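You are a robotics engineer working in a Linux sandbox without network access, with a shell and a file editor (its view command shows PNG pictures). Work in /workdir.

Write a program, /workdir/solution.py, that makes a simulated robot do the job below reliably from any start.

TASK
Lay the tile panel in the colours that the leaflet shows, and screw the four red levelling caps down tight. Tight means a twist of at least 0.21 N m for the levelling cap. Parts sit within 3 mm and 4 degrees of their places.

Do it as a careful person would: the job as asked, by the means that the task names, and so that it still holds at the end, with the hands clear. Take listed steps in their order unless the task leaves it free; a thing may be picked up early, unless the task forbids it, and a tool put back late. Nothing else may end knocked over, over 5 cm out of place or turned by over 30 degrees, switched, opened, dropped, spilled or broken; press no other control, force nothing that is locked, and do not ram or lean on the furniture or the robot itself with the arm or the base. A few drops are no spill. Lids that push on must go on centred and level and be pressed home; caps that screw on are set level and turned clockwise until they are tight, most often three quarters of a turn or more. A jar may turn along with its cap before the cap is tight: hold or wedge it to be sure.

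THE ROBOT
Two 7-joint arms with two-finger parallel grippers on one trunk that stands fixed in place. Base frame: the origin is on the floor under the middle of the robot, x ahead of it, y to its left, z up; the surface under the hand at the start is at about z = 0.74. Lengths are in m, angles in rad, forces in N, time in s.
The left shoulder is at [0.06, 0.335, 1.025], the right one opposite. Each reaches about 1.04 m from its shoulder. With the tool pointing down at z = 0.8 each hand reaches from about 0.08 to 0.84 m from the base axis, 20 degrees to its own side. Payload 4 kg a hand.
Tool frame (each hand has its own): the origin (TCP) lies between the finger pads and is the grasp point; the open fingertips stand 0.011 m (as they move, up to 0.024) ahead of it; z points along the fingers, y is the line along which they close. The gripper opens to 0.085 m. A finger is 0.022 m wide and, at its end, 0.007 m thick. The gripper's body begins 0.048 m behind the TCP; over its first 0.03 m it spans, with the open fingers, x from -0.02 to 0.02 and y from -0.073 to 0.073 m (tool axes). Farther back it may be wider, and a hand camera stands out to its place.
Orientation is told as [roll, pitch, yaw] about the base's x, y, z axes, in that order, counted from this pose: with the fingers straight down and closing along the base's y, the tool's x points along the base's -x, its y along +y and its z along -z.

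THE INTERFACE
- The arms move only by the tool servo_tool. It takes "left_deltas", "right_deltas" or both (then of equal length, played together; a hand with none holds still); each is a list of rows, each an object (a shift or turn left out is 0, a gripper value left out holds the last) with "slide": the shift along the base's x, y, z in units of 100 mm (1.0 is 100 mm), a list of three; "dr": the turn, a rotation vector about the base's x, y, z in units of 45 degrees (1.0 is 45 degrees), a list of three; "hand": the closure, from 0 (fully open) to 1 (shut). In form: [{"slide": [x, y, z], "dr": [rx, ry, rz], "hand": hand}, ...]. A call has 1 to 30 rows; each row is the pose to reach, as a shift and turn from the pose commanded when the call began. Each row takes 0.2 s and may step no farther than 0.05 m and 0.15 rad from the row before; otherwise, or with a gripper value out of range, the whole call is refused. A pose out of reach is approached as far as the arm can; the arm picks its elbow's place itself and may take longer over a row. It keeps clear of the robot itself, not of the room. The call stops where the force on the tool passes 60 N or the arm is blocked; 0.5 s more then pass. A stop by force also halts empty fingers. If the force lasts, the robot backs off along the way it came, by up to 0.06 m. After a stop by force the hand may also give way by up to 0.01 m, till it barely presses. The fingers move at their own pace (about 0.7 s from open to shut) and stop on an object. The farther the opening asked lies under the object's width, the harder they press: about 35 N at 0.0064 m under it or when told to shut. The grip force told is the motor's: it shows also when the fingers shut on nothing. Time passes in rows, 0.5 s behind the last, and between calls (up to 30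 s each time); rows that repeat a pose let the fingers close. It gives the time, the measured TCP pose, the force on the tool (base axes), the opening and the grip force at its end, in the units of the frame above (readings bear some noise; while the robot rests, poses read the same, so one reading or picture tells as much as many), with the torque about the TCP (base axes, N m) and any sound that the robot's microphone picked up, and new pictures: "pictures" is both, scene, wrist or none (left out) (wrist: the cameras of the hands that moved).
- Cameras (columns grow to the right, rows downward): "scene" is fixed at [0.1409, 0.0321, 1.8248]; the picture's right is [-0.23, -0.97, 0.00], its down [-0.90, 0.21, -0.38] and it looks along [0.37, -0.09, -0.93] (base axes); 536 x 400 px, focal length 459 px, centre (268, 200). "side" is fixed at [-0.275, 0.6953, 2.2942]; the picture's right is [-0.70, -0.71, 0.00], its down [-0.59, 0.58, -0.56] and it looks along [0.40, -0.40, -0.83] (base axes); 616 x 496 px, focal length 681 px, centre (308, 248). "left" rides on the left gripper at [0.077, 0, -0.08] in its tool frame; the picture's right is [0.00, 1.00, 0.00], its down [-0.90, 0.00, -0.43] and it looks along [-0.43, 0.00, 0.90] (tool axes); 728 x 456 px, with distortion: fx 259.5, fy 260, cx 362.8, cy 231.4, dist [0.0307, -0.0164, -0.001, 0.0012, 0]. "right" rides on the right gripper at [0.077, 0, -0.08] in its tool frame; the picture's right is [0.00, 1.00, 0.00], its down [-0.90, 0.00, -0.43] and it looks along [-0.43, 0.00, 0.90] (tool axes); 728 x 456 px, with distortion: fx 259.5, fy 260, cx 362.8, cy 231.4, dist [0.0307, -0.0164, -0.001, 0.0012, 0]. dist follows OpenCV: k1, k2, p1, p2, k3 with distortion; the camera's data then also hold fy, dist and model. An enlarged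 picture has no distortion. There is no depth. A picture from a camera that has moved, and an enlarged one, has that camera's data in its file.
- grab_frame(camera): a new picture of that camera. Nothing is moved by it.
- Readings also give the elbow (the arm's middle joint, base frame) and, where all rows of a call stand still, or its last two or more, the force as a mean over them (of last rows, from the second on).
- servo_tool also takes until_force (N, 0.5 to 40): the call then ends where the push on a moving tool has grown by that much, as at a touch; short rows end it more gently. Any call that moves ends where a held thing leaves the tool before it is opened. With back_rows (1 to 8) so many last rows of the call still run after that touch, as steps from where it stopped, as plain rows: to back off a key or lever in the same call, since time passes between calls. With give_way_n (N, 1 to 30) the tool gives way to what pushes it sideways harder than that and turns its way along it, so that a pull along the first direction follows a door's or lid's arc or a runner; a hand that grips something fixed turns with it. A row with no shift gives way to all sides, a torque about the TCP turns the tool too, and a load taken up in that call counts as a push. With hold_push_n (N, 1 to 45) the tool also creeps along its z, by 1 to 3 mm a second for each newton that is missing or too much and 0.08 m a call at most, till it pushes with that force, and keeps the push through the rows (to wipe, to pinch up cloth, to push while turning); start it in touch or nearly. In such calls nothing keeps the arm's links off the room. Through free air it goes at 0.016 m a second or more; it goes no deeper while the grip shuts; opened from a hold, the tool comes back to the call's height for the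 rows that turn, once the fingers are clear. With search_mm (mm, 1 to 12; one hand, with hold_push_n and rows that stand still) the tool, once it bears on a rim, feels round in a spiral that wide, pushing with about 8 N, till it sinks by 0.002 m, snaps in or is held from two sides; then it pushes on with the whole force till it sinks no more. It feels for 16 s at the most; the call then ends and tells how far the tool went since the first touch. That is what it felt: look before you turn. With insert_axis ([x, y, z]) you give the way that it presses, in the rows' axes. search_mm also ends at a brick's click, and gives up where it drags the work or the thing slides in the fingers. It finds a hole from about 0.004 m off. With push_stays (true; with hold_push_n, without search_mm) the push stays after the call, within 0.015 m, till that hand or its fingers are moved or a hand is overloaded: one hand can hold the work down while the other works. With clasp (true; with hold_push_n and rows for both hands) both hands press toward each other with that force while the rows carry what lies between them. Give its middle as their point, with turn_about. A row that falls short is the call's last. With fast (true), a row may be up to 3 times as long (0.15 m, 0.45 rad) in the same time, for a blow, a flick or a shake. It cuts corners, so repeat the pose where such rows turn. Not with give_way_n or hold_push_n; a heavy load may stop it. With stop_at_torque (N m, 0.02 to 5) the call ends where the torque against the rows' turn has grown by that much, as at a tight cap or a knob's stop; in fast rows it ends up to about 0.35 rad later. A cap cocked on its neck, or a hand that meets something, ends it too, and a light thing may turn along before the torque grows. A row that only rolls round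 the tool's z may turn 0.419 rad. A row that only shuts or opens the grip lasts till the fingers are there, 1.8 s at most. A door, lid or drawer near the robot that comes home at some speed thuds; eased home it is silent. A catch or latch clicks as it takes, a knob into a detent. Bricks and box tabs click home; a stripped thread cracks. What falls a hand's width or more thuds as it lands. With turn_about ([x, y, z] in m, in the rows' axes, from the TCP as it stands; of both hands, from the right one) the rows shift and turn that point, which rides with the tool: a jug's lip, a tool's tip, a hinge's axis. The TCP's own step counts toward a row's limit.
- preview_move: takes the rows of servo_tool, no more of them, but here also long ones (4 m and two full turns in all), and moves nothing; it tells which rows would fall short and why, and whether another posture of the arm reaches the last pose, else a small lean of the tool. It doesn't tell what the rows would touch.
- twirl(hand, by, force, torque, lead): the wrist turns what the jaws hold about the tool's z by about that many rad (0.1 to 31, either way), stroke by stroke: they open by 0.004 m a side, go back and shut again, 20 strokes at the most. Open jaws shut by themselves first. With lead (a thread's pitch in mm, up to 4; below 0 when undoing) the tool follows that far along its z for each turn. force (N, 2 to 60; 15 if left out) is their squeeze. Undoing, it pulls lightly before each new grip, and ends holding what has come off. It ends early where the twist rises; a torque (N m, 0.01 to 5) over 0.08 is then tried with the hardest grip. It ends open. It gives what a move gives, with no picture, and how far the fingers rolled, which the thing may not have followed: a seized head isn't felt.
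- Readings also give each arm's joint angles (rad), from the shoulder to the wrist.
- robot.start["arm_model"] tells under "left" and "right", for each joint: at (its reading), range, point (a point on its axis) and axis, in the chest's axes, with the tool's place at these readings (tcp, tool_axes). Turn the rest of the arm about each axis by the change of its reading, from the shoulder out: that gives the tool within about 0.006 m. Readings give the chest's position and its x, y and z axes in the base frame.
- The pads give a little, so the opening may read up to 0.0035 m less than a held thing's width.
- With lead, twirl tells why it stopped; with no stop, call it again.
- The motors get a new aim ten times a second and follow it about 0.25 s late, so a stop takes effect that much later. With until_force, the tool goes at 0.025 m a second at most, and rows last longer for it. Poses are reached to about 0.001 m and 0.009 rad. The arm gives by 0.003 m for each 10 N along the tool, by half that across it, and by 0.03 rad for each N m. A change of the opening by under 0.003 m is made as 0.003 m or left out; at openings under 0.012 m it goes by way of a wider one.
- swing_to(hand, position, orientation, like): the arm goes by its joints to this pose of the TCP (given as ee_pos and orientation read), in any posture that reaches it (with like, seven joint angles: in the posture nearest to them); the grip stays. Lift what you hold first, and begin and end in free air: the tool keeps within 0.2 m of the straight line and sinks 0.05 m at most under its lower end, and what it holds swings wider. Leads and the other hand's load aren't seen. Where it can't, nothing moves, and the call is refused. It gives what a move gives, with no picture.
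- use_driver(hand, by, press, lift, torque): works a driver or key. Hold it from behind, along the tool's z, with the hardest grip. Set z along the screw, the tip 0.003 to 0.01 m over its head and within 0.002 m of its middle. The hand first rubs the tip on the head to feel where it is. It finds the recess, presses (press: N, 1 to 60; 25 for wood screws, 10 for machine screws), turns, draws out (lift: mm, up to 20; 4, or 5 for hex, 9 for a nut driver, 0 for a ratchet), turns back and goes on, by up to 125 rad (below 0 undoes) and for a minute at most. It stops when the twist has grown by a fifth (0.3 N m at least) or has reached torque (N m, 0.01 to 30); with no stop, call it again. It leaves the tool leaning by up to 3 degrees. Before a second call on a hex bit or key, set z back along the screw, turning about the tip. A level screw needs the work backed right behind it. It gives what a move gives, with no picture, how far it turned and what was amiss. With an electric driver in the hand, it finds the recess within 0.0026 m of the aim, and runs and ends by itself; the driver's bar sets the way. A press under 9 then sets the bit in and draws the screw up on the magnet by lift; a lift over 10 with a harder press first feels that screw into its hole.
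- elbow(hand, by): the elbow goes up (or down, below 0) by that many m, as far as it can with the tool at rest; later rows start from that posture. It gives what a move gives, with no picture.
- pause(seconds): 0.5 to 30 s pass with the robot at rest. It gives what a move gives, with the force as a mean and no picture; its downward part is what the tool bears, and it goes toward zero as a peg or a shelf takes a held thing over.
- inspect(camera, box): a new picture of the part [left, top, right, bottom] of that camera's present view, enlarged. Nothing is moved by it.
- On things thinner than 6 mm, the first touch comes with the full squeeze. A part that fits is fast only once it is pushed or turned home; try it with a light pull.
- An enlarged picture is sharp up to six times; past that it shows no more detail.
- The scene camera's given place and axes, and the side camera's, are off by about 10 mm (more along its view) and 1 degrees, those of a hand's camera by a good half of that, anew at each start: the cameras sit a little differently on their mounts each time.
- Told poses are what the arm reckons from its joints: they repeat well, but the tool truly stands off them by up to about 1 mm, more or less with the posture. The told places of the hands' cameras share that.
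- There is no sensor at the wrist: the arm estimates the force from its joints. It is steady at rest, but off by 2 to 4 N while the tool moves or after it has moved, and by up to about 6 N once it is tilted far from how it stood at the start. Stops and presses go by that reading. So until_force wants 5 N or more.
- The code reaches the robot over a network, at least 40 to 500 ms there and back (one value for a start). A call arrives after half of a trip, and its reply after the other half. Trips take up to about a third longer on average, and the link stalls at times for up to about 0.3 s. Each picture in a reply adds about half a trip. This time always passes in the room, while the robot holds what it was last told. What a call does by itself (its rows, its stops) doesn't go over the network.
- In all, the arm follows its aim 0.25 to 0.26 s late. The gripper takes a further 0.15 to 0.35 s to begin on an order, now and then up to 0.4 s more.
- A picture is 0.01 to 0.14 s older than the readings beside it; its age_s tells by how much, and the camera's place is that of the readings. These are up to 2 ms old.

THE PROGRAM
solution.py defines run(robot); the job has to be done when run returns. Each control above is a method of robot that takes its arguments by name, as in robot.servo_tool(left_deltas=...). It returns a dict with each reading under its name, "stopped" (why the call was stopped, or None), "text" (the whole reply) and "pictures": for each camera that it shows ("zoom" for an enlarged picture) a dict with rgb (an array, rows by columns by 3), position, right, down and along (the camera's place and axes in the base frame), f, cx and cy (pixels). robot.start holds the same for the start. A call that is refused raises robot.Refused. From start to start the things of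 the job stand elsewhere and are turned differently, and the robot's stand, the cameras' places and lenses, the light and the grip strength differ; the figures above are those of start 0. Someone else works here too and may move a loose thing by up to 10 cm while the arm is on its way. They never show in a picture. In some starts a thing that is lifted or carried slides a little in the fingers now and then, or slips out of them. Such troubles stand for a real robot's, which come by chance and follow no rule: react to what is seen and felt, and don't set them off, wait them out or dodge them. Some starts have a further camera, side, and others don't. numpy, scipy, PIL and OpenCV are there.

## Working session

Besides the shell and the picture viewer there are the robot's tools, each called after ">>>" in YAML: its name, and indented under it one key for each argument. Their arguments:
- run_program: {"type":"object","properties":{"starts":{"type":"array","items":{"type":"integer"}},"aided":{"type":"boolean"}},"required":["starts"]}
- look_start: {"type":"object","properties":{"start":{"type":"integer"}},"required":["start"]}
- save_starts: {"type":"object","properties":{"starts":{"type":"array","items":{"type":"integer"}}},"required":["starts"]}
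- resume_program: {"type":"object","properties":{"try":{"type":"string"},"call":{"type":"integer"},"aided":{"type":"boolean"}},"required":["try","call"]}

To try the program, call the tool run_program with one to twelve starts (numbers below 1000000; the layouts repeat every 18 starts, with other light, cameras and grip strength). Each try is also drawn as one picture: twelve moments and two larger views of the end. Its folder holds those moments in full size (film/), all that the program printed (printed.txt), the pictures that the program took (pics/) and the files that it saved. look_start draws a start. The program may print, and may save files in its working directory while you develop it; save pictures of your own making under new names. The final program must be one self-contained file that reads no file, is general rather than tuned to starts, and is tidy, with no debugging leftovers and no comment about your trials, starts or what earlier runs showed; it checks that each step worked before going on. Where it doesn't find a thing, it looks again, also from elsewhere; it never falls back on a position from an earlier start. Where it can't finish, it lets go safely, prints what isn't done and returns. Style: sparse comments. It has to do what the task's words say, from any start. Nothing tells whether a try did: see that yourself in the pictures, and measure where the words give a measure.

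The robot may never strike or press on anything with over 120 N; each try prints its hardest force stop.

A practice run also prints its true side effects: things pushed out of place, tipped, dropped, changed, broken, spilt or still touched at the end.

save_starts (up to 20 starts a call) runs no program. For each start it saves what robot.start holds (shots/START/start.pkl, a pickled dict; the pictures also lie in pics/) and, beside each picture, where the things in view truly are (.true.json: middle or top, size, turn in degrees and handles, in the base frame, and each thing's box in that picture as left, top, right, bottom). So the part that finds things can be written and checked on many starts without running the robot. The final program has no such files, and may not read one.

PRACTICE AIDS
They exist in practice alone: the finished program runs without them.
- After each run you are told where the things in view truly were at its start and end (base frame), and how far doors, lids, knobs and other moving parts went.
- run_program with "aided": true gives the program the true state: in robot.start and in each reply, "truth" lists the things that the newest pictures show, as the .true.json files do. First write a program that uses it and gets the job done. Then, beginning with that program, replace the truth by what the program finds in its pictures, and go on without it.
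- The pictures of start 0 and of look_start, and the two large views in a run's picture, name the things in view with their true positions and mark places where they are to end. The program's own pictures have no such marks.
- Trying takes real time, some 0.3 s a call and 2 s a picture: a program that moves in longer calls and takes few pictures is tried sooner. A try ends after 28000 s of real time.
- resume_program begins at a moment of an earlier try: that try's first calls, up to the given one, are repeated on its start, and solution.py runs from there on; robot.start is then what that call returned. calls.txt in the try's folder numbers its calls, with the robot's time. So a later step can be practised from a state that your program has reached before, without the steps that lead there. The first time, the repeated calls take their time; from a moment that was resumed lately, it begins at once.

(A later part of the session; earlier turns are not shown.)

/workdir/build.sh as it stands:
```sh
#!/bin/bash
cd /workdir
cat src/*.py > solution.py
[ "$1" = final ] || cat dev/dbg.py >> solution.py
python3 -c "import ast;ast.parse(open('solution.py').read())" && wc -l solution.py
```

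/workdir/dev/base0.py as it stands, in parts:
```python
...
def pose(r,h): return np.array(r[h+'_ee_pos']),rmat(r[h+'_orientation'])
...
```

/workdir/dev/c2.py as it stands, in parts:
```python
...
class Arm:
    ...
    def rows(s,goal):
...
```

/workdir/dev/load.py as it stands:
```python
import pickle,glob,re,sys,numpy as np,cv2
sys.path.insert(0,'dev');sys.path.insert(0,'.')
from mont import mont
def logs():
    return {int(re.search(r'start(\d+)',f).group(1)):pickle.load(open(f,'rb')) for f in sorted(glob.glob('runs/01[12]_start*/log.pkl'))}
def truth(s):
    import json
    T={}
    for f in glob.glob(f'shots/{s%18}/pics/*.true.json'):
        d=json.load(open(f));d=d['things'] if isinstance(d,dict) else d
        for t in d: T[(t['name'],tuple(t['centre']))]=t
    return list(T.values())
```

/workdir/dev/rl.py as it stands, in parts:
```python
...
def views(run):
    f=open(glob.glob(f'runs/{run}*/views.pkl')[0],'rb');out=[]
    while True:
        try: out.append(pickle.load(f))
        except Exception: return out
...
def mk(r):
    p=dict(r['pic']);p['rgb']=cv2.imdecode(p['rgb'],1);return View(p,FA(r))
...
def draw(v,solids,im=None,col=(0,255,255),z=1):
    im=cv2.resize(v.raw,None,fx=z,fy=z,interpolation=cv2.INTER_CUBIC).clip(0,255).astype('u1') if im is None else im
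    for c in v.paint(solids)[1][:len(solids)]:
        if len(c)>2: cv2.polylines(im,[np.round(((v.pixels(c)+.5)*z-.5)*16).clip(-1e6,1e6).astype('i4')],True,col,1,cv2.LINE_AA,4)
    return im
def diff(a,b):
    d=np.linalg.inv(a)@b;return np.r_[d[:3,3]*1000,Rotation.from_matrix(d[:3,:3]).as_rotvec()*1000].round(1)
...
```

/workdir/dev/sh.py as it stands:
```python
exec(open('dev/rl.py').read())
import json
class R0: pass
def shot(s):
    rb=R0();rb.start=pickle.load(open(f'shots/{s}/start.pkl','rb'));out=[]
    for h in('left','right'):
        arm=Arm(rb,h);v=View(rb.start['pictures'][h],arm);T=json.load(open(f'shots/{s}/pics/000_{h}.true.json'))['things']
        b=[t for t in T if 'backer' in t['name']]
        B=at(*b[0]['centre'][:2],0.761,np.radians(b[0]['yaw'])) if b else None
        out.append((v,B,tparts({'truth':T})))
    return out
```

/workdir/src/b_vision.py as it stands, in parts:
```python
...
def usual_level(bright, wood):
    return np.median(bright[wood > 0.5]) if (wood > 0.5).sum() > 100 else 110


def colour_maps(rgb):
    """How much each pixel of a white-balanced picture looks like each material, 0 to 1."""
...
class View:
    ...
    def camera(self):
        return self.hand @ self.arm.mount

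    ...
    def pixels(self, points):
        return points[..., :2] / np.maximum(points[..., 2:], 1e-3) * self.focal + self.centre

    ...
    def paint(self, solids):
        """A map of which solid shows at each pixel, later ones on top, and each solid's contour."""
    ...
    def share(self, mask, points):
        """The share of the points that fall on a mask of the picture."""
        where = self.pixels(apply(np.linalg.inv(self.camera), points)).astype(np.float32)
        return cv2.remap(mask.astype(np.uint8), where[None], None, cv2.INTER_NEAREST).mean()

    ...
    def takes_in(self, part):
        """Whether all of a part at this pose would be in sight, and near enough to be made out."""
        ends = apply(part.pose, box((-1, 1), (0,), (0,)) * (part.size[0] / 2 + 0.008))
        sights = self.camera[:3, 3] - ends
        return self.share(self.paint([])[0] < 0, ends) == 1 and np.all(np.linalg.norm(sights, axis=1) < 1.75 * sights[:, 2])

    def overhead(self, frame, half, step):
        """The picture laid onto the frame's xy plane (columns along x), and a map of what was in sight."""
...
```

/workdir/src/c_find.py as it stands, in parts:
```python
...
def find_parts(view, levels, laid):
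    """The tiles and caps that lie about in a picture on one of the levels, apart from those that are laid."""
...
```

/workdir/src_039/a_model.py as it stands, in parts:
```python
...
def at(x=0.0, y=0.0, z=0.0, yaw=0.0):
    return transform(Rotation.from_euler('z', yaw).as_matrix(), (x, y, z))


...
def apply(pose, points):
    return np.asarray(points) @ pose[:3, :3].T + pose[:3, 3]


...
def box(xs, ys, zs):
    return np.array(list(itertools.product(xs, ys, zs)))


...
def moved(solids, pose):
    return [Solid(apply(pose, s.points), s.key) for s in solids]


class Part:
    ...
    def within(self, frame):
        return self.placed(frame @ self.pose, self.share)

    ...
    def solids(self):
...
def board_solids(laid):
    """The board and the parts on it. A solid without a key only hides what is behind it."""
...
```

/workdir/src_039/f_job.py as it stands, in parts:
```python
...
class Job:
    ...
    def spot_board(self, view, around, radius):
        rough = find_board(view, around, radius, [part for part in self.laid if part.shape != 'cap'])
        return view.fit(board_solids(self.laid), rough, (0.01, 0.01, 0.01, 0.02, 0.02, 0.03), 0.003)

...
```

```bash
cd /workdir; cat > dev/t4.py <<'E'
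exec(open('dev/sh.py').read())
CA=pickle.load(open('dev/casts.pkl','rb'));ims=[]
for s in(2013,3037,3057,2078):
    v,B,T=shot(s)[0];j=Job.__new__(Job);j.laid=[];sh=[]
    for w in(0.035,-0.055,0.125):
        v.arm.cast=np.float32((1+w,1.025,1-w));p,q=j.spot_board(v,at(*B[:3,3])@at(0.05,0.05),0.22);sh.append((round(float(q),2),diff(B,p).tolist()))
    print(s,CA[s,0],CA[s,1],sh);v.arm.cast=CA[s,0][0]
    F=find_parts(v,(0.74,0.749),[]);print('   ',[(p.colour[0]+p.shape[0],p.pose[:2,3].round(2).tolist(),round(float(p.share),2)) for p in F])
    print('   true',[(p.colour[0]+p.shape[0],p.pose[:2,3].round(2).tolist()) for p in T if v.takes_in(p)])
    ims.append(draw(v,moved(board_solids([])[:1],p)+sum((moved(q.solids(),q.pose) for q in F),[])))
cv2.imwrite('v/a.png',np.vstack([np.hstack(ims[:2]),np.hstack(ims[2:])])[...,::-1])
E
python3 dev/t4.py
```

```text
2013 (array([1.0521562, 1.0107603, 0.9370836], dtype=float32), np.float64(1.0), np.False_) (array([1.0475777 , 1.014494  , 0.93792844], dtype=float32), np.float64(0.6156533892382949), None) [(0.81, [-6.7, -13.6, -2.2, -14.0, 3.7, -6.7]), (0.75, [-6.8, -13.5, -2.0, -13.1, 4.7, -6.7]), (0.89, [-6.5, -13.6, -2.3, -15.0, 2.1, -6.4])]
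    [('gh', [0.61, -0.21], 0.83), ('gl', [0.61, 0.39], 0.86), ('wl', [0.52, 0.43], 0.84), ('yl', [0.52, -0.2], 0.82), ('bb', [0.67, -0.31], 0.8), ('rc', [0.61, -0.31], 0.78)]
   true [('gl', [0.62, 0.41]), ('wh', [0.57, -0.36]), ('yl', [0.53, -0.19]), ('gh', [0.62, -0.2]), ('wl', [0.53, 0.45]), ('bb', [0.66, -0.28]), ('rc', [0.62, -0.29])]
3037 (array([1.0324868, 1.0169924, 0.9505207], dtype=float32), np.float64(0.9433962264150944), np.False_) (array([1.015664  , 1.0222188 , 0.96211714], dtype=float32), np.float64(0.23876077335196833), None) [(0.88, [-13.6, 8.4, 7.5, 9.5, 11.7, 6.8]), (0.8, [-13.6, 8.5, 7.7, 9.8, 12.7, 6.2]), (0.93, [-13.6, 8.3, 7.4, 9.5, 10.8, 7.3])]
    [('gh', [0.58, -0.18], 0.74), ('gl', [0.57, 0.42], 0.84), ('wl', [0.49, 0.41], 0.84), ('yl', [0.5, -0.23], 0.64), ('bb', [0.64, -0.23], 0.78), ('bb', [0.69, -0.22], 0.73), ('rc', [0.72, -0.22], 0.63)]
   true [('gl', [0.57, 0.42]), ('wh', [0.59, -0.26]), ('yl', [0.52, -0.22]), ('gh', [0.58, -0.16]), ('wl', [0.5, 0.42]), ('gl', [0.66, 0.4]), ('bb', [0.65, -0.21]), ('bb', [0.69, -0.21]), ('rc', [0.75, -0.18])]
3057 (array([1.0253161, 1.0181568, 0.9565272], dtype=float32), np.float64(0.9988353133007221), np.True_) (array([0.9244643, 1.0399356, 1.0356002], dtype=float32), np.float64(0.9301187980433263), np.True_) [(0.84, [8.4, -1.0, 17.9, -6.5, 5.1, 1.8]), (0.12, [144.8, -194.1, -2.9, -0.3, -1.3, 2091.6]), (0.93, [8.5, -1.0, 17.8, -6.8, 4.2, 2.0])]
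    [('gh', [0.64, -0.21], 0.86), ('wl', [0.54, 0.47], 0.53)]
   true [('gl', [0.62, 0.41]), ('yl', [0.53, -0.19]), ('gh', [0.62, -0.2]), ('wl', [0.53, 0.45]), ('gl', [0.69, 0.39])]
2078 (array([1.0151521, 1.0236399, 0.9612079], dtype=float32), np.float64(1.0), np.True_) (array([1.0333273, 1.0176893, 0.9489834], dtype=float32), np.float64(1.0), np.True_) [(0.87, [5.9, 2.3, -2.5, 15.1, -3.0, -11.5]), (0.8, [5.9, 2.3, -2.5, 15.8, -3.2, -11.6]), (0.96, [6.0, 2.2, -2.3, 12.9, -2.9, -11.4])]
    [('gh', [0.43, -0.24], 0.96), ('gl', [0.48, 0.33], 0.86), ('gl', [0.55, 0.36], 0.9), ('wh', [0.44, -0.34], 0.94), ('wl', [0.39, 0.35], 0.9), ('wl', [0.62, 0.39], 0.87), ('yl', [0.36, -0.3], 0.97), ('bb', [0.5, -0.29], 0.98), ('bb', [0.55, -0.29], 0.95), ('rc', [0.6, -0.37], 0.91), ('rc', [0.6, -0.3], 0.83), ('rc', [0.59, -0.25], 0.84), ('rc', [0.59, -0.2], 0.84)]
   true [('gl', [0.49, 0.34]), ('wl', [0.62, 0.4]), ('wh', [0.45, -0.34]), ('yl', [0.37, -0.29]), ('gh', [0.44, -0.24]), ('wl', [0.4, 0.35]), ('gl', [0.56, 0.37]), ('bb', [0.5, -0.28]), ('bb', [0.55, -0.28]), ('rc', [0.6, -0.2]), ('rc', [0.6, -0.25]), ('rc', [0.61, -0.3])]
```

View /workdir/v/a.png

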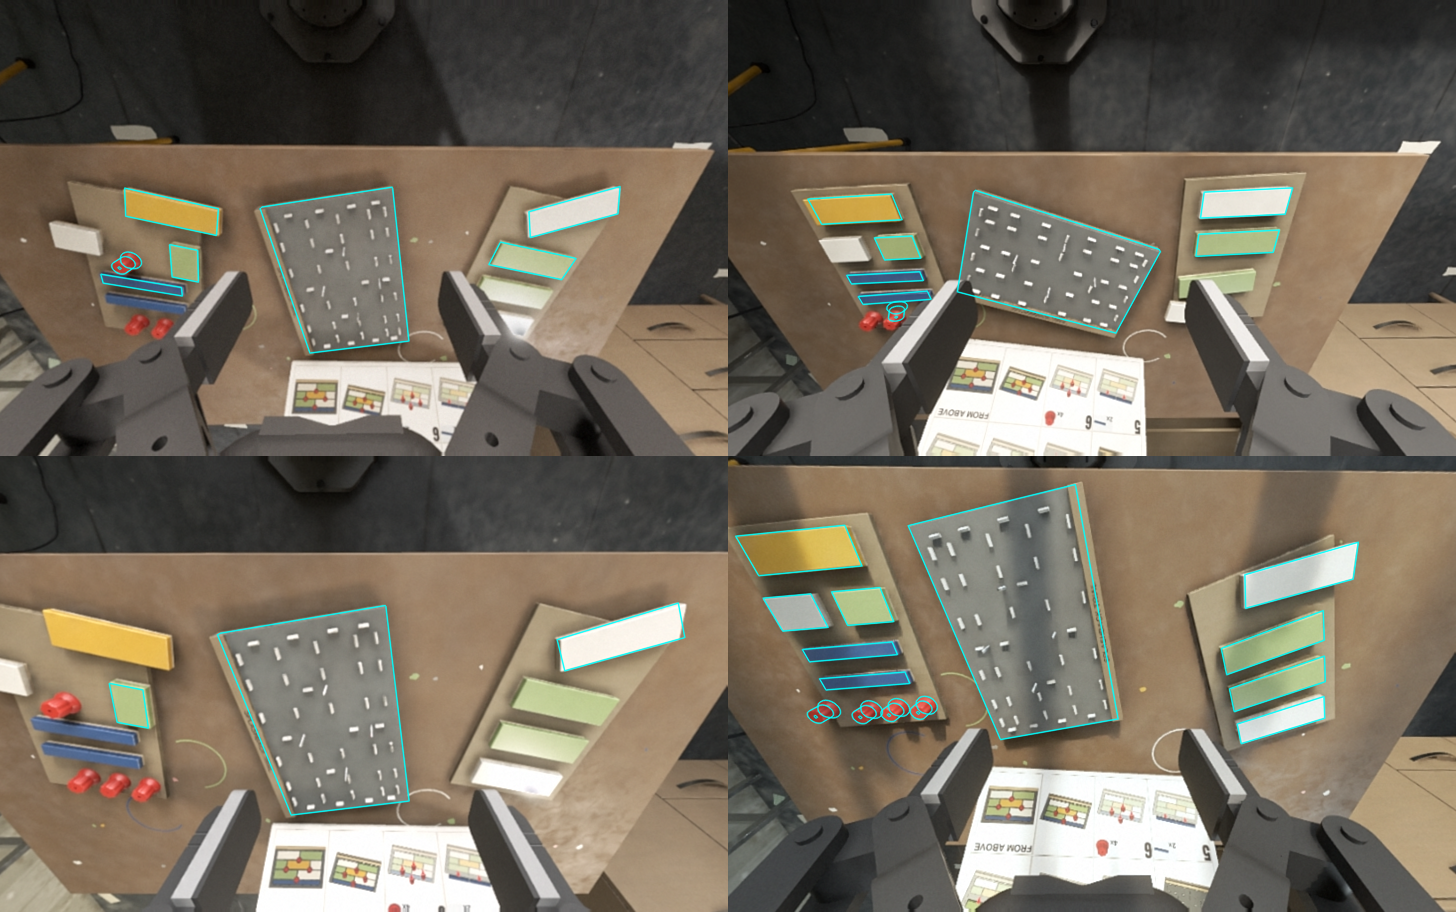

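```bash
cd /workdir; cat > dev/t4.py <<'E'
exec(open('dev/sh.py').read())
CA=pickle.load(open('dev/casts.pkl','rb'));R=[]
for s in range(3000,3119):
    for k,(v,B,T) in enumerate(shot(s)):
        g=v.raw.mean(-1);f=v.focal[0]
        e=np.hypot(cv2.Sobel(g,-1,1,0),cv2.Sobel(g,-1,0,1));e2=cv2.GaussianBlur(g,(0,0),1.5);e2=np.hypot(cv2.Sobel(e2,-1,1,0),cv2.Sobel(e2,-1,0,1))
        sharp=np.percentile(e,99.5)/np.percentile(e2,99.5);noise=np.median(abs(g-cv2.medianBlur(g,3)));
        c=CA.get((s,k),(np.ones(3),))[0];off=0;q=1
        if B is not None and CA.get((s,k),(0,0))[1]>0.9:
            v.arm.cast=c;j=Job.__new__(Job);j.laid=[];p,q=j.spot_board(v,B,0.03);off=np.linalg.norm(diff(B,p)[:3])
        R.append((s,k,f,sharp,noise,np.percentile(g,75),c[0]/c[2],off,q))
R=np.array(R)
for i,n in enumerate('f sharp noise bright cast off share'.split(),2):
    o=R[np.argsort(R[:,i])];print(n,[(int(r[0]),int(r[1]),round(float(r[i]),2)) for r in np.vstack([o[:3],o[-3:]])])
E
python3 dev/t4.py; ./build.sh final
```

```text
f [(3000, 0, 259.5), (3000, 1, 259.5), (3001, 0, 259.5), (3117, 1, 259.5), (3118, 0, 259.5), (3118, 1, 259.5)]
sharp [(3089, 0, 1.5), (3040, 1, 1.52), (3032, 1, 1.53), (3051, 1, 2.21), (3087, 1, 2.23), (3060, 0, 2.26)]
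noise [(3078, 0, 0.15), (3032, 1, 0.15), (3013, 0, 0.15), (3021, 0, 0.84), (3073, 1, 0.86), (3087, 0, 0.9)]
bright [(3026, 0, 85.69), (3073, 0, 90.12), (3046, 0, 91.39), (3054, 1, 169.14), (3102, 0, 182.47), (3040, 0, 197.27)]
cast [(3057, 1, 0.89), (3024, 1, 0.91), (3060, 1, 0.92), (3036, 1, 1.3), (3040, 1, 1.31), (3019, 0, 1.31)]
off [(3000, 0, 0.0), (3000, 1, 0.0), (3002, 0, 0.0), (3097, 0, 19.6), (3057, 0, 19.8), (3019, 0, 19.84)]
share [(3040, 0, 0.62), (3104, 1, 0.65), (3023, 1, 0.68), (3096, 1, 1.0), (3114, 1, 1.0), (3112, 1, 1.0)]
1528 solution.py
```

>>> run_program:
  starts: [30012,3057,2078,3040,3026,3019,3089,3087]

```text
start 30012: the program ran to its end; ended at 1100 s after 437 calls; force stops 0; side effects: none; picture: runs/046_start30012/film.png
truly, at the start (base frame, m): tile backer board middle [0.696, 0.007, 0.763], turned -89.0 degrees; green wall tile middle [0.62, 0.352, 0.755], turned -104.0 degrees; white wall tile middle [0.779, 0.28, 0.755], turned -121.0 degrees; white half tile middle [0.607, -0.419, 0.755], turned -76.0 degrees; yellow wall tile middle [0.525, -0.39, 0.755], turned -76.0 degrees; green half tile middle [0.584, -0.326, 0.755], turned -76.0 degrees; white wall tile middle [0.511, 0.315, 0.755], turned 92.0 degrees; green wall tile middle [0.69, 0.335, 0.755], turned -104.0 degrees; blue border tile middle [0.653, -0.358, 0.755], turned -76.0 degrees; blue border tile middle [0.699, -0.347, 0.755], turned -76.0 degrees; levelling cap middle [0.73, -0.233, 0.759], turned 167.0 degrees; levelling cap middle [0.748, -0.31, 0.761], turned -76.0 degrees; levelling cap middle [0.759, -0.357, 0.761], turned -76.0 degrees; levelling cap middle [0.755, -0.405, 0.761], turned 14.0 degrees; small tile board middle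 [0.637, -0.362, 0.744], turned -76.0 degrees; long tile board middle [0.655, 0.343, 0.744], turned -104.0 degrees
truly, at the end (base frame, m): tile backer board middle [0.689, 0.008, 0.763], turned -89.0 degrees; green wall tile middle [0.732, -0.064, 0.767], turned -89.0 degrees; white wall tile middle [0.729, 0.081, 0.767], turned -89.0 degrees; white half tile middle [0.679, 0.117, 0.767], turned -89.0 degrees; yellow wall tile middle [0.681, 0.008, 0.767], turned -89.0 degrees; green half tile middle [0.683, -0.1, 0.767], turned -90.0 degrees; white wall tile middle [0.632, -0.066, 0.767], turned 91.0 degrees; green wall tile middle [0.629, 0.08, 0.767], turned -89.0 degrees; blue border tile middle [0.769, -0.063, 0.767], turned -89.0 degrees; blue border tile middle [0.767, 0.082, 0.767], turned -89.0 degrees; levelling cap middle [0.756, 0.009, 0.785], turned 20.0 degrees; levelling cap middle [0.707, -0.064, 0.785], turned 50.0 degrees; levelling cap middle [0.705, 0.081, 0.785], turned 118.0 degrees; levelling cap middle [0.656, 0.008, 0.785], turned -156.0 degrees; small tile board middle [0.637, -0.362, 0.744], turned -76.0 degrees; long tile board middle [0.655, 0.343, 0.744], turned -104.0 degrees
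The panel is laid and its four caps are tight.

start 3057: the program ran to its end; ended at 1267 s after 544 calls; force stops 0; side effects: none; picture: runs/046_start3057/film.png
truly, at the start (base frame, m): tile backer board middle [0.664, 0.075, 0.763], turned 9.0 degrees; green wall tile middle [0.617, 0.41, 0.755], turned -103.0 degrees; white wall tile middle [0.757, 0.378, 0.755], turned -103.0 degrees; white half tile middle [0.574, -0.358, 0.755], turned -104.0 degrees; yellow wall tile middle [0.528, -0.187, 0.755], turned 76.0 degrees; green half tile middle [0.62, -0.195, 0.755], turned 167.0 degrees; white wall tile middle [0.527, 0.447, 0.755], turned -72.0 degrees; green wall tile middle [0.687, 0.394, 0.755], turned -103.0 degrees; blue border tile middle [0.664, -0.281, 0.755], turned -102.0 degrees; blue border tile middle [0.71, -0.291, 0.755], turned -102.0 degrees; levelling cap middle [0.78, -0.232, 0.761], turned -102.0 degrees; levelling cap middle [0.77, -0.279, 0.761], turned -102.0 degrees; levelling cap middle [0.76, -0.326, 0.761], turned -102.0 degrees; levelling cap middle [0.62, -0.293, 0.761], turned -16.0 degrees; small tile board middle [0.647, -0.278, 0.744], turned -102.0 degrees; long tile board middle [0.652, 0.402, 0.744], turned -103.0 degrees
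truly, at the end (base frame, m): tile backer board middle [0.657, 0.069, 0.763], turned 6.0 degrees; green wall tile middle [0.724, 0.118, 0.767], turned -174.0 degrees; white wall tile middle [0.58, 0.103, 0.767], turned -174.0 degrees; white half tile middle [0.549, 0.049, 0.767], turned -174.0 degrees; yellow wall tile middle [0.657, 0.06, 0.767], turned 6.0 degrees; green half tile middle [0.766, 0.072, 0.767], turned 6.0 degrees; white wall tile middle [0.734, 0.018, 0.767], turned -174.0 degrees; green wall tile middle [0.59, 0.004, 0.767], turned 6.0 degrees; blue border tile middle [0.721, 0.156, 0.767], turned 6.0 degrees; blue border tile middle [0.576, 0.141, 0.767], turned -174.0 degrees; levelling cap middle [0.65, 0.136, 0.785], turned 113.0 degrees; levelling cap middle [0.727, 0.093, 0.785], turned 54.0 degrees; levelling cap middle [0.583, 0.078, 0.785], turned 81.0 degrees; levelling cap middle [0.66, 0.036, 0.785], turned -158.0 degrees; long tile board middle [0.652, 0.402, 0.744], turned -103.0 degrees; small tile board middle [0.648, -0.278, 0.744], turned -102.0 degrees
The panel is laid and its four caps are tight.

start 2078: the program ran to its end; ended at 1116 s after 463 calls; force stops 0; side effects: none; picture: runs/046_start2078/film.png
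truly, at the start (base frame, m): tile backer board middle [0.479, -0.01, 0.763], turned -168.0 degrees; green wall tile middle [0.488, 0.34, 0.755], turned -67.0 degrees; white wall tile middle [0.621, 0.396, 0.755], turned -67.0 degrees; white half tile middle [0.447, -0.335, 0.755], turned -85.0 degrees; yellow wall tile middle [0.371, -0.293, 0.755], turned -85.0 degrees; green half tile middle [0.438, -0.239, 0.755], turned -85.0 degrees; white wall tile middle [0.397, 0.347, 0.755], turned -74.0 degrees; green wall tile middle [0.555, 0.368, 0.755], turned -67.0 degrees; blue border tile middle [0.502, -0.281, 0.755], turned -85.0 degrees; blue border tile middle [0.549, -0.277, 0.755], turned -85.0 degrees; levelling cap middle [0.598, -0.2, 0.761], turned -85.0 degrees; levelling cap middle [0.603, -0.248, 0.761], turned -85.0 degrees; levelling cap middle [0.607, -0.296, 0.761], turned -85.0 degrees; levelling cap middle [0.606, -0.366, 0.761], turned 147.0 degrees; small tile board middle [0.485, -0.283, 0.744], turned -85.0 degrees; long tile board middle [0.521, 0.354, 0.744], turned -67.0 degrees
truly, at the end (base frame, m): tile backer board middle [0.478, -0.009, 0.763], turned -169.0 degrees; green wall tile middle [0.416, -0.064, 0.767], turned -169.0 degrees; white wall tile middle [0.396, 0.034, 0.767], turned 11.0 degrees; white half tile middle [0.583, 0.02, 0.767], turned 11.0 degrees; yellow wall tile middle [0.476, -0.001, 0.767], turned 11.0 degrees; green half tile middle [0.37, -0.022, 0.767], turned 11.0 degrees; white wall tile middle [0.558, -0.035, 0.767], turned -169.0 degrees; green wall tile middle [0.538, 0.062, 0.767], turned 11.0 degrees; blue border tile middle [0.423, -0.101, 0.767], turned 11.0 degrees; blue border tile middle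 [0.566, -0.073, 0.767], turned 11.0 degrees; levelling cap middle [0.472, 0.024, 0.785], turned 84.0 degrees; levelling cap middle [0.553, -0.011, 0.785], turned 94.0 degrees; levelling cap middle [0.411, -0.04, 0.785], turned 121.0 degrees; levelling cap middle [0.492, -0.074, 0.785], turned -2.0 degrees; long tile board middle [0.521, 0.354, 0.744], turned -67.0 degrees; small tile board middle [0.485, -0.283, 0.744], turned -85.0 degrees
The panel is laid and its four caps are tight.

start 3040: the program ran to its end; ended at 919 s after 412 calls; force stops 0; side effects: none; picture: runs/046_start3040/film.png
truly, at the start (base frame, m): tile backer board middle [0.629, 0.02, 0.763], turned -97.0 degrees; green wall tile middle [0.559, 0.365, 0.755], turned -105.0 degrees; white wall tile middle [0.727, 0.386, 0.755], turned -80.0 degrees; white half tile middle [0.546, -0.371, 0.755], turned -98.0 degrees; yellow wall tile middle [0.481, -0.313, 0.755], turned -98.0 degrees; green half tile middle [0.559, -0.276, 0.755], turned -98.0 degrees; white wall tile middle [0.489, 0.383, 0.755], turned -105.0 degrees; green wall tile middle [0.628, 0.346, 0.755], turned -105.0 degrees; blue border tile middle [0.612, -0.332, 0.755], turned -98.0 degrees; blue border tile middle [0.659, -0.338, 0.755], turned -98.0 degrees; levelling cap middle [0.724, -0.275, 0.761], turned -98.0 degrees; levelling cap middle [0.717, -0.322, 0.761], turned -98.0 degrees; levelling cap middle [0.711, -0.37, 0.761], turned -98.0 degrees; levelling cap middle [0.704, -0.417, 0.761], turned -98.0 degrees; small tile board middle [0.595, -0.329, 0.744], turned -98.0 degrees; long tile board middle [0.593, 0.355, 0.744], turned -105.0 degrees
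truly, at the end (base frame, m): tile backer board middle [0.614, 0.023, 0.763], turned -97.0 degrees; green wall tile middle [0.565, 0.102, 0.767], turned -96.0 degrees; white wall tile middle [0.727, 0.386, 0.755], turned -80.0 degrees; white half tile middle [0.618, 0.132, 0.767], turned -97.0 degrees; yellow wall tile middle [0.606, 0.024, 0.767], turned -97.0 degrees; green half tile middle [0.593, -0.083, 0.767], turned -96.0 degrees; white wall tile middle [0.664, 0.091, 0.767], turned -97.0 degrees; green wall tile middle [0.548, -0.042, 0.767], turned -97.0 degrees; blue border tile middle [0.612, -0.332, 0.755], turned -98.0 degrees; blue border tile middle [0.659, -0.338, 0.755], turned -98.0 degrees; levelling cap middle [0.724, -0.275, 0.761], turned -98.0 degrees; levelling cap middle [0.717, -0.322, 0.761], turned -98.0 degrees; levelling cap middle [0.711, -0.37, 0.761], turned -98.0 degrees; levelling cap middle [0.704, -0.417, 0.761], turned -98.0 degrees; long tile board middle [0.593, 0.355, 0.744], turned -105.0 degrees; small tile board middle [0.595, -0.329, 0.744], turned -98.0 degrees
Stopped: no green long tile could be picked up.
Not done: green long tile, blue border tile, blue border tile, levelling cap, levelling cap, levelling cap, levelling cap

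start 3026: the program ran to its end; ended at 1003 s after 446 calls; force stops 0; side effects: none; picture: runs/046_start3026/film.png
truly, at the start (base frame, m): tile backer board middle [0.57, 0.098, 0.763], turned -61.0 degrees; green wall tile middle [0.504, 0.42, 0.755], turned -90.0 degrees; white wall tile middle [0.674, 0.479, 0.755], turned 79.0 degrees; white half tile middle [0.515, -0.277, 0.755], turned -90.0 degrees; yellow wall tile middle [0.448, -0.248, 0.755], turned 88.0 degrees; green half tile middle [0.515, -0.181, 0.755], turned -90.0 degrees; white wall tile middle [0.406, 0.388, 0.755], turned -116.0 degrees; green wall tile middle [0.576, 0.42, 0.755], turned -90.0 degrees; blue border tile middle [0.575, -0.228, 0.755], turned -90.0 degrees; blue border tile middle [0.632, -0.306, 0.755], turned 89.0 degrees; levelling cap middle [0.62, -0.171, 0.761], turned -176.0 degrees; levelling cap middle [0.678, -0.203, 0.761], turned -90.0 degrees; levelling cap middle [0.678, -0.251, 0.761], turned -90.0 degrees; levelling cap middle [0.678, -0.299, 0.761], turned -90.0 degrees; long tile board middle [0.54, 0.42, 0.744], turned -90.0 degrees; small tile board middle [0.558, -0.228, 0.744], turned -90.0 degrees
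truly, at the end (base frame, m): tile backer board middle [0.57, 0.098, 0.763], turned -61.0 degrees; green wall tile middle [0.484, 0.134, 0.767], turned -61.0 degrees; white wall tile middle [0.554, 0.007, 0.767], turned 119.0 degrees; white half tile middle [0.51, 0.19, 0.767], turned -61.0 degrees; yellow wall tile middle [0.563, 0.094, 0.767], turned 119.0 degrees; green half tile middle [0.616, -0.001, 0.767], turned -61.0 degrees; white wall tile middle [0.572, 0.182, 0.767], turned -61.0 degrees; green wall tile middle [0.641, 0.055, 0.767], turned -61.0 degrees; blue border tile middle [0.604, 0.201, 0.767], turned -62.0 degrees; blue border tile middle [0.674, 0.073, 0.767], turned -61.0 degrees; levelling cap middle [0.541, 0.083, 0.785], turned -92.0 degrees; levelling cap middle [0.55, 0.17, 0.785], turned 49.0 degrees; levelling cap middle [0.629, 0.131, 0.785], turned 109.0 degrees; levelling cap middle [0.62, 0.043, 0.785], turned 110.0 degrees; long tile board middle [0.54, 0.42, 0.744], turned -90.0 degrees; small tile board middle [0.558, -0.228, 0.744], turned -90.0 degrees
The panel is laid and its four caps are tight.

start 3019: the program ran to its end; ended at 1083 s after 468 calls; force stops 0; side effects: none; picture: runs/046_start3019/film.png
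truly, at the start (base frame, m): tile backer board middle [0.64, 0.102, 0.763], turned 70.0 degrees; green wall tile middle [0.575, 0.42, 0.755], turned -87.0 degrees; white wall tile middle [0.741, 0.393, 0.755], turned 83.0 degrees; white half tile middle [0.589, -0.26, 0.755], turned -87.0 degrees; yellow wall tile middle [0.515, -0.216, 0.755], turned -87.0 degrees; green half tile middle [0.584, -0.164, 0.755], turned -87.0 degrees; white wall tile middle [0.503, 0.416, 0.755], turned -87.0 degrees; green wall tile middle [0.665, 0.405, 0.755], turned 97.0 degrees; blue border tile middle [0.646, -0.208, 0.755], turned -87.0 degrees; blue border tile middle [0.693, -0.206, 0.755], turned -87.0 degrees; levelling cap middle [0.745, -0.131, 0.761], turned -87.0 degrees; levelling cap middle [0.748, -0.179, 0.761], turned -87.0 degrees; levelling cap middle [0.75, -0.227, 0.761], turned -87.0 degrees; levelling cap middle [0.753, -0.275, 0.761], turned -87.0 degrees; small tile board middle [0.629, -0.209, 0.744], turned -87.0 degrees; long tile board middle [0.611, 0.422, 0.744], turned -87.0 degrees
truly, at the end (base frame, m): tile backer board middle [0.64, 0.102, 0.763], turned 70.0 degrees; green wall tile middle [0.671, 0.014, 0.767], turned -110.0 degrees; white wall tile middle [0.576, 0.048, 0.767], turned 71.0 degrees; white half tile middle [0.612, -0.004, 0.767], turned 70.0 degrees; yellow wall tile middle [0.648, 0.099, 0.767], turned -109.0 degrees; green half tile middle [0.684, 0.201, 0.767], turned -109.0 degrees; white wall tile middle [0.72, 0.151, 0.767], turned -109.0 degrees; green wall tile middle [0.625, 0.184, 0.767], turned 70.0 degrees; blue border tile middle [0.541, 0.06, 0.767], turned -110.0 degrees; blue border tile middle [0.59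, 0.197, 0.767], turned -110.0 degrees; levelling cap middle [0.577, 0.124, 0.785], turned 154.0 degrees; levelling cap middle [0.649, 0.176, 0.785], turned 158.0 degrees; levelling cap middle [0.671, 0.091, 0.785], turned 131.0 degrees; levelling cap middle [0.6, 0.039, 0.785], turned 5.0 degrees; long tile board middle [0.611, 0.422, 0.744], turned -87.0 degrees
The panel is laid and its four caps are tight.

start 3089: the program ran to its end; ended at 954 s after 404 calls; force stops 0; side effects: none; picture: runs/046_start3089/film.png
truly, at the start (base frame, m): tile backer board middle [0.603, -0.075, 0.763], turned -6.0 degrees; green wall tile middle [0.559, 0.314, 0.755], turned -98.0 degrees; white wall tile middle [0.696, 0.26, 0.755], turned -103.0 degrees; white half tile middle [0.555, -0.414, 0.755], turned -92.0 degrees; yellow wall tile middle [0.46, -0.409, 0.755], turned -84.0 degrees; green half tile middle [0.559, -0.318, 0.755], turned -92.0 degrees; white wall tile middle [0.488, 0.324, 0.755], turned -98.0 degrees; green wall tile middle [0.631, 0.304, 0.755], turned -98.0 degrees; blue border tile middle [0.61, -0.458, 0.755], turned -98.0 degrees; blue border tile middle [0.664, -0.37, 0.755], turned -92.0 degrees; levelling cap middle [0.72, -0.282, 0.761], turned 93.0 degrees; levelling cap middle [0.721, -0.348, 0.761], turned -92.0 degrees; levelling cap middle [0.613, -0.329, 0.761], turned 100.0 degrees; levelling cap middle [0.717, -0.444, 0.761], turned -92.0 degrees; small tile board middle [0.6, -0.368, 0.744], turned -92.0 degrees; long tile board middle [0.595, 0.309, 0.744], turned -98.0 degrees
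truly, at the end (base frame, m): tile backer board middle [0.603, -0.075, 0.763], turned -6.0 degrees; green wall tile middle [0.525, -0.126, 0.767], turned -6.0 degrees; white wall tile middle [0.534, -0.026, 0.767], turned 174.0 degrees; white half tile middle [0.493, -0.073, 0.767], turned -6.0 degrees; yellow wall tile middle [0.602, -0.083, 0.767], turned -5.0 degrees; green half tile middle [0.71, -0.093, 0.767], turned -5.0 degrees; white wall tile middle [0.669, -0.14, 0.767], turned 175.0 degrees; green wall tile middle [0.679, -0.04, 0.767], turned 174.0 degrees; blue border tile middle [0.538, 0.012, 0.767], turned -6.0 degrees; blue border tile middle [0.683, -0.003, 0.767], turned -6.0 degrees; levelling cap middle [0.61, -0.008, 0.785], turned -32.0 degrees; levelling cap middle [0.6, -0.108, 0.785], turned 75.0 degrees; levelling cap middle [0.532, -0.051, 0.785], turned -58.0 degrees; levelling cap middle [0.677, -0.065, 0.785], turned 140.0 degrees; small tile board middle [0.6, -0.368, 0.744], turned -92.0 degrees; long tile board middle [0.595, 0.309, 0.744], turned -98.0 degrees
The panel is laid and its four caps are tight.

start 3087: the program ran to its end; ended at 986 s after 407 calls; force stops 0; side effects: none; picture: runs/046_start3087/film.png
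truly, at the start (base frame, m): tile backer board middle [0.577, -0.055, 0.763], turned 95.0 degrees; green wall tile middle [0.473, 0.287, 0.755], turned -93.0 degrees; white wall tile middle [0.632, 0.348, 0.755], turned -97.0 degrees; white half tile middle [0.423, -0.33, 0.755], turned -64.0 degrees; yellow wall tile middle [0.418, -0.467, 0.755], turned 63.0 degrees; green half tile middle [0.513, -0.345, 0.755], turned -90.0 degrees; white wall tile middle [0.401, 0.29, 0.755], turned -93.0 degrees; green wall tile middle [0.545, 0.283, 0.755], turned -93.0 degrees; blue border tile middle [0.573, -0.393, 0.755], turned -90.0 degrees; blue border tile middle [0.62, -0.393, 0.755], turned -90.0 degrees; levelling cap middle [0.676, -0.321, 0.761], turned -90.0 degrees; levelling cap middle [0.508, -0.459, 0.761], turned -105.0 degrees; levelling cap middle [0.676, -0.417, 0.761], turned -90.0 degrees; levelling cap middle [0.676, -0.465, 0.761], turned -90.0 degrees; small tile board middle [0.556, -0.393, 0.744], turned -90.0 degrees; long tile board middle [0.509, 0.285, 0.744], turned -93.0 degrees
truly, at the end (base frame, m): tile backer board middle [0.577, -0.055, 0.763], turned 95.0 degrees; green wall tile middle [0.642, -0.121, 0.767], turned -85.0 degrees; white wall tile middle [0.542, -0.131, 0.767], turned -85.0 degrees; white half tile middle [0.595, -0.162, 0.767], turned -86.0 degrees; yellow wall tile middle [0.585, -0.054, 0.767], turned 96.0 degrees; green half tile middle [0.575, 0.055, 0.767], turned -85.0 degrees; white wall tile middle [0.628, 0.023, 0.767], turned -85.0 degrees; green wall tile middle [0.529, 0.014, 0.767], turned -85.0 degrees; blue border tile middle [0.491, 0.011, 0.767], turned -85.0 degrees; blue border tile middle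 [0.504, -0.134, 0.767], turned -85.0 degrees; levelling cap middle [0.51, -0.061, 0.785], turned 112.0 degrees; levelling cap middle [0.567, -0.128, 0.785], turned 35.0 degrees; levelling cap middle [0.61, -0.051, 0.785], turned 85.0 degrees; levelling cap middle [0.553, 0.016, 0.785], turned 86.0 degrees; small tile board middle [0.556, -0.393, 0.744], turned -90.0 degrees; long tile board middle [0.509, 0.285, 0.744], turned -93.0 degrees
The panel is laid and its four caps are tight.
```

```bash
cd /workdir; python3 - <<'E'
import cv2,glob,numpy as np,json,os
F=sorted(glob.glob('runs/046_start3040/pics/*_left.png'))
for f in F[:24]: print(os.path.basename(f)[:3],np.round(json.load(open(f[:-3]+'json'))['position'],2),end='; ')
sel=F[1:4]+F[9:18]
ims=[cv2.putText(cv2.resize(cv2.imread(f),None,fx=.7,fy=.7,interpolation=cv2.INTER_AREA),os.path.basename(f)[:3],(5,20),0,.6,(255,0,255),2) for f in sel]
cv2.imwrite('v/a.png',np.vstack([np.hstack(ims[k:k+3]) for k in range(0,12,3)]))
E
```

```text
000 [0.37 0.09 1.14]; 009 [0.6  0.16 1.11]; 011 [0.55 0.34 1.11]; 029 [ 0.55 -0.06  1.11]; 032 [0.52 0.   0.94]; 034 [ 0.58 -0.    0.96]; 037 [0.68 0.07 0.92]; 039 [0.55 0.11 0.94]; 043 [0.47 0.08 1.07]; 047 [ 0.52 -0.04  0.92]; 058 [ 0.6  -0.05  1.04]; 060 [0.53 0.36 1.11]; 063 [0.53 0.16 1.11]; 065 [ 0.53 -0.06  1.11]; 077 [0.54 0.29 0.92]; 084 [0.54 0.29 0.91]; 086 [0.56 0.03 0.91]; 092 [0.56 0.03 0.92]; 099 [0.61 0.27 0.92]; 106 [0.61 0.27 0.91]; 108 [ 0.54 -0.12  0.91]; 114 [ 0.54 -0.12  0.92]; 120 [0.76 0.23 0.92]; 123 [0.75 0.23 1.02]; 
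```

View /workdir/v/a.png

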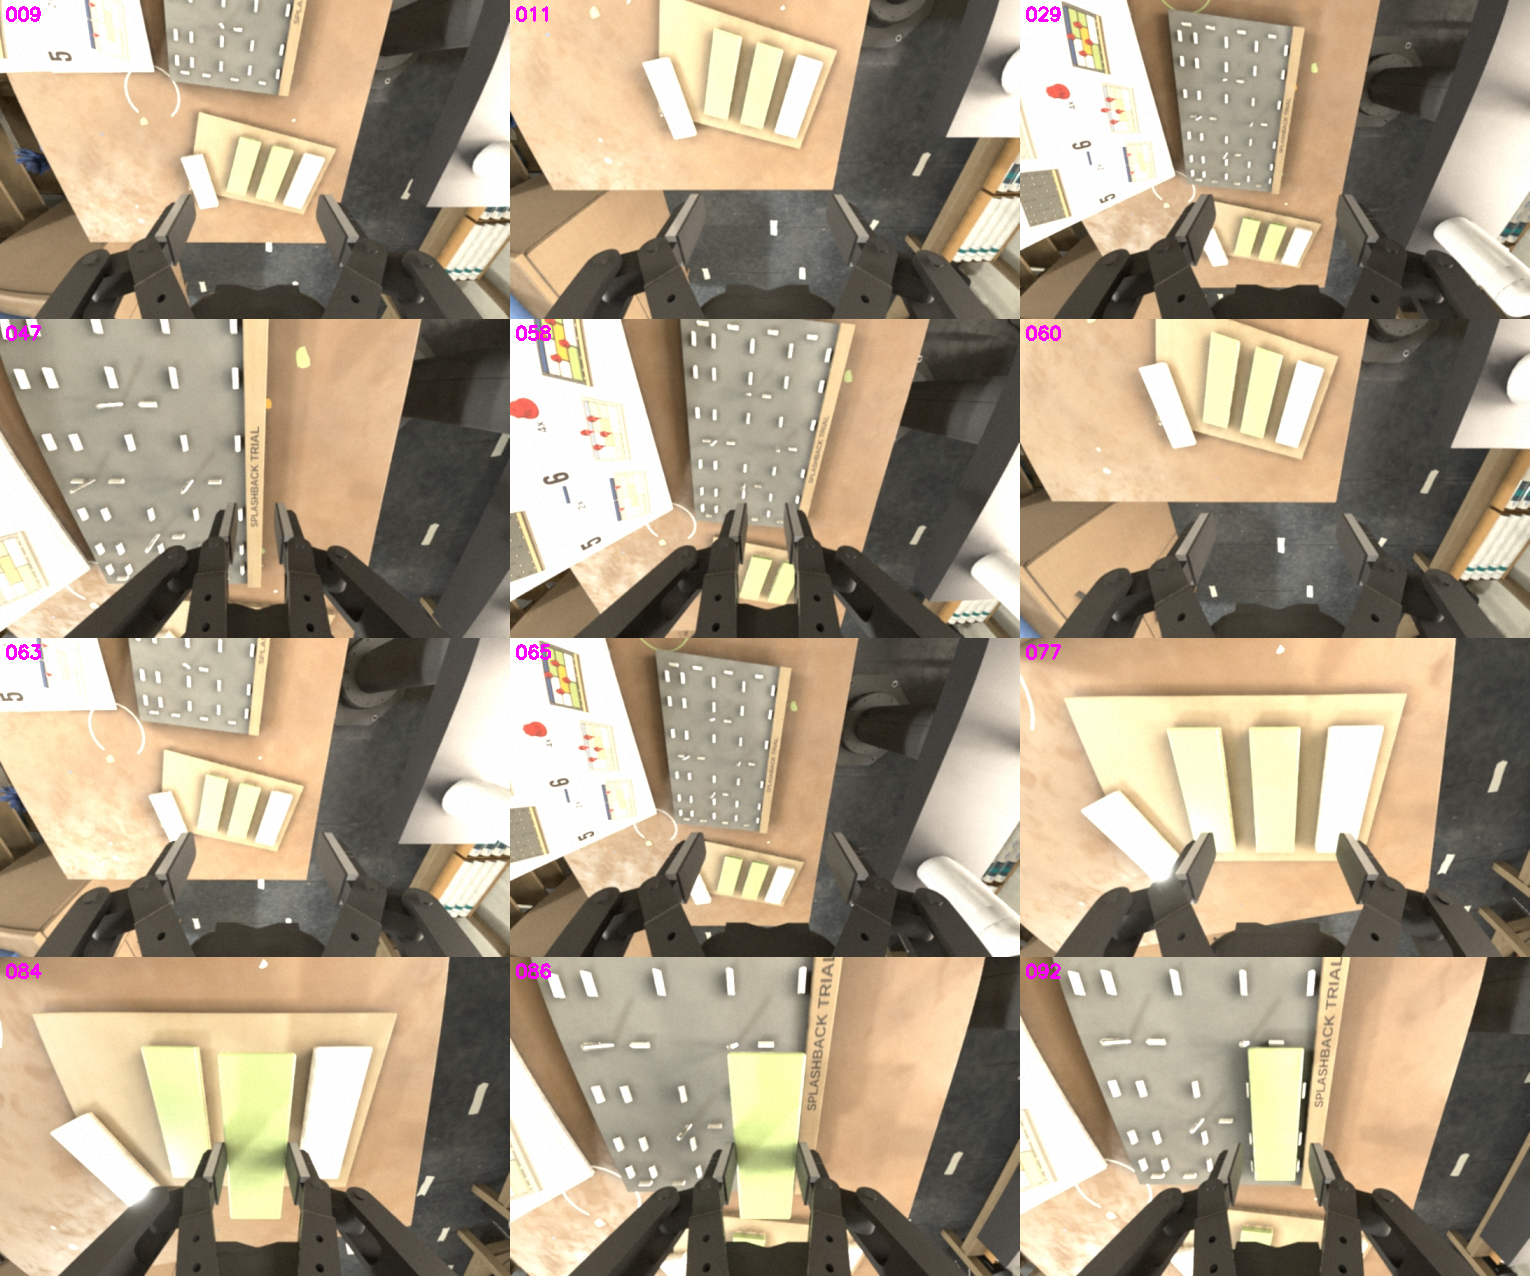

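```bash
cd /workdir; cat > dev/g1.py <<'E'
# colour of held tiles in their darkest part
exec(open('dev/rl.py').read())
def feat(v,t,pc):
    rgb,seen=v.overhead(t.pose,t.size[:2]*(0.42,0.3),0.002);c=rgb[seen]
    if len(c)<20: return None
    k=c[:,2]<=np.percentile(c[:,2],pc);m=np.median(c[k],0);l=np.log(m+2);return (l[0]-l[1],l[2]-l[1],m[1],len(c))
R=[]
for d in sorted(glob.glob('runs/02[2-9]_*')+glob.glob('runs/03[0-4]_*')):
    if not glob.glob(d+'/views.pkl'): continue
    for r in views(d[5:]):
        if r['who']=='pick' and r['held'] and r['held'][0] in('green','white','yellow','cream'):
            v=mk(r);t=Part(*r['held']).within(v.hand);f=feat(v,t,20)
            if f: R.append((d[5:],r['i'],t.colour,t.shape,*f))
pickle.dump(R,open('dev/g1.pkl','wb'))
for c in('white','green','yellow','cream'):
    L=[r for r in R if r[2]==c];A=np.array([r[4:] for r in L]);print(c,len(L))
    for i,n in enumerate(('warm','cool','G','n')): print('   ',n,np.percentile(A[:,i],[0,2,50,98,100]).round(2))
    if c in('white','green'): print('   ',[(r[0],r[1],round(float(r[5]),2)) for r in sorted(L,key=lambda r:r[5]*(1 if c=='white' else -1))[:4]])
E
python3 dev/g1.py > /tmp/g1.txt 2>&1 &
cat > dev/g2.py <<'E'
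# washed-out green and white tiles against the wood
exec(open('dev/sh.py').read())
CA=pickle.load(open('dev/casts.pkl','rb'));rows=[]
for s in sorted({s for s,k in CA}):
    for k,(v,B,T) in enumerate(shot(s)):
        if (s,k) not in CA: continue
        v.arm.cast=CA[s,k][0];level=None
        for t in T:
            if t.colour in('white','green') and v.takes_in(t) and np.linalg.norm(v.camera[:3,3]-t.pose[:3,3])<0.55:
                P=apply(t.pose,box(np.linspace(-.3,.3,15),(-.12,0,.12),(0,))*t.size)
                if v.share(v.paint([])[0]<0,P)<1: continue
                w=v.pixels(apply(np.linalg.inv(v.camera),P)).astype('f4');c=cv2.remap(v.raw,w[None],None,cv2.INTER_LINEAR)[0]
                if np.median(c[:,1])<240: continue
                if level is None:
                    rgb,seen=v.overhead(at(*v.camera[:2,3],0.758),(0.45,0.45),0.003);level=usual_level(rgb.mean(-1),colour_maps(rgb)['wood'])
                c=np.percentile(c,30,axis=0);rows.append((s,k,t.colour,*c,level,c[2]/v.arm.cast[2]/level,v.arm.cast[2]))
for c in('green','white'):
    L=[r for r in rows if r[2]==c];print(c,len(L))
    for r in sorted(L,key=lambda r:r[7])[:16] if c=='white' else sorted(L,key=lambda r:-r[7])[:22]: print('  ',r[0],r[1],np.round(r[3:],2))
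E
python3 dev/g2.py; wait; cat /tmp/g1.txt
```

```text
green 14
   3064 0 [221.39 239.37 197.18 131.8    1.58   0.94]
   3040 0 [253.92 253.76 253.95 183.35   1.52   0.91]
   2048 0 [254.05 254.06 239.73 163.41   1.47   1.  ]
   2049 0 [254.06 254.   253.94 184.55   1.38   1.  ]
   3040 0 [254.19 254.14 228.01 183.35   1.36   0.91]
   3050 0 [214.9  239.13 194.84 144.15   1.34   1.01]
   3054 1 [245.6  253.85 185.96 148.7    1.34   0.93]
   2052 0 [254.36 254.65 212.81 166.09   1.32   0.97]
   2001 1 [250.57 254.55 202.2  157.24   1.31   0.98]
   3045 1 [223.81 240.39 177.49 145.11   1.3    0.94]
   2007 0 [244.25 254.69 208.03 163.31   1.28   0.99]
   2049 1 [226.38 242.15 190.71 152.83   1.27   0.98]
   3102 0 [246.11 254.56 202.13 178.57   1.19   0.95]
   2052 0 [227.86 250.67 182.67 166.09   1.13   0.97]
white 81
   2049 0 [254.14 254.06 253.86 184.55   1.38   1.  ]
   3102 0 [254.64 254.73 254.59 178.57   1.5    0.95]
   3040 0 [253.58 253.72 253.62 183.35   1.52   0.91]
   2048 0 [254.29 254.25 254.1  163.41   1.56   1.  ]
   2007 0 [254.67 254.64 254.56 163.31   1.57   0.99]
   2007 0 [254.67 254.62 254.71 163.31   1.57   0.99]
   2052 0 [254.5  254.51 254.46 166.09   1.57   0.97]
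   2011 0 [254.42 254.4  254.26 149.15   1.64   1.04]
   2001 1 [254.16 254.43 254.46 157.24   1.65   0.98]
   2049 1 [254.08 254.26 254.19 152.83   1.69   0.98]
   3050 0 [254.72 254.69 254.67 144.15   1.76   1.01]
   2007 1 [245.93 238.5  225.79 131.39   1.79   0.96]
   2048 1 [253.92 254.51 254.42 138.35   1.81   1.01]
   3082 0 [249.37 251.19 251.5  140.71   1.81   0.99]
   3110 0 [252.91 254.47 254.67 136.95   1.82   1.02]
   2075 1 [239.71 242.99 237.63 135.04   1.83   0.96]
white 153
    warm [-0.02 -0.02  0.02  0.05  0.07]
    cool [-0.1  -0.07 -0.02  0.02  0.03]
    G [ 82.34  91.61 158.8  228.02 249.53]
    n [435. 435. 885. 885. 885.]
    [('033_start227', 39, -0.1), ('033_start2060', 106, -0.09), ('022_start224', 40, -0.07), ('023_start232', 38, -0.07)]
green 120
    warm [-0.13 -0.13 -0.09 -0.06 -0.05]
    cool [-0.4  -0.39 -0.33 -0.25 -0.2 ]
    G [ 48.37  70.64 110.98 185.32 212.54]
    n [435. 435. 885. 885. 885.]
    [('029_start2049', 28, -0.2), ('029_start2049', 46, -0.21), ('024_start314', 40, -0.24), ('022_start224', 55, -0.25)]
yellow 40
    warm [0.2  0.21 0.27 0.3  0.3 ]
    cool [-0.87 -0.86 -0.75 -0.56 -0.53]
    G [ 67.31  70.34 106.52 168.02 177.16]
    n [885. 885. 885. 885. 885.]
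cream 15
    warm [0.07 0.07 0.09 0.12 0.12]
    cool [-0.16 -0.16 -0.12 -0.08 -0.08]
    G [ 97.51 100.31 142.29 207.96 220.21]
    n [413. 413. 435. 885. 885.]
```

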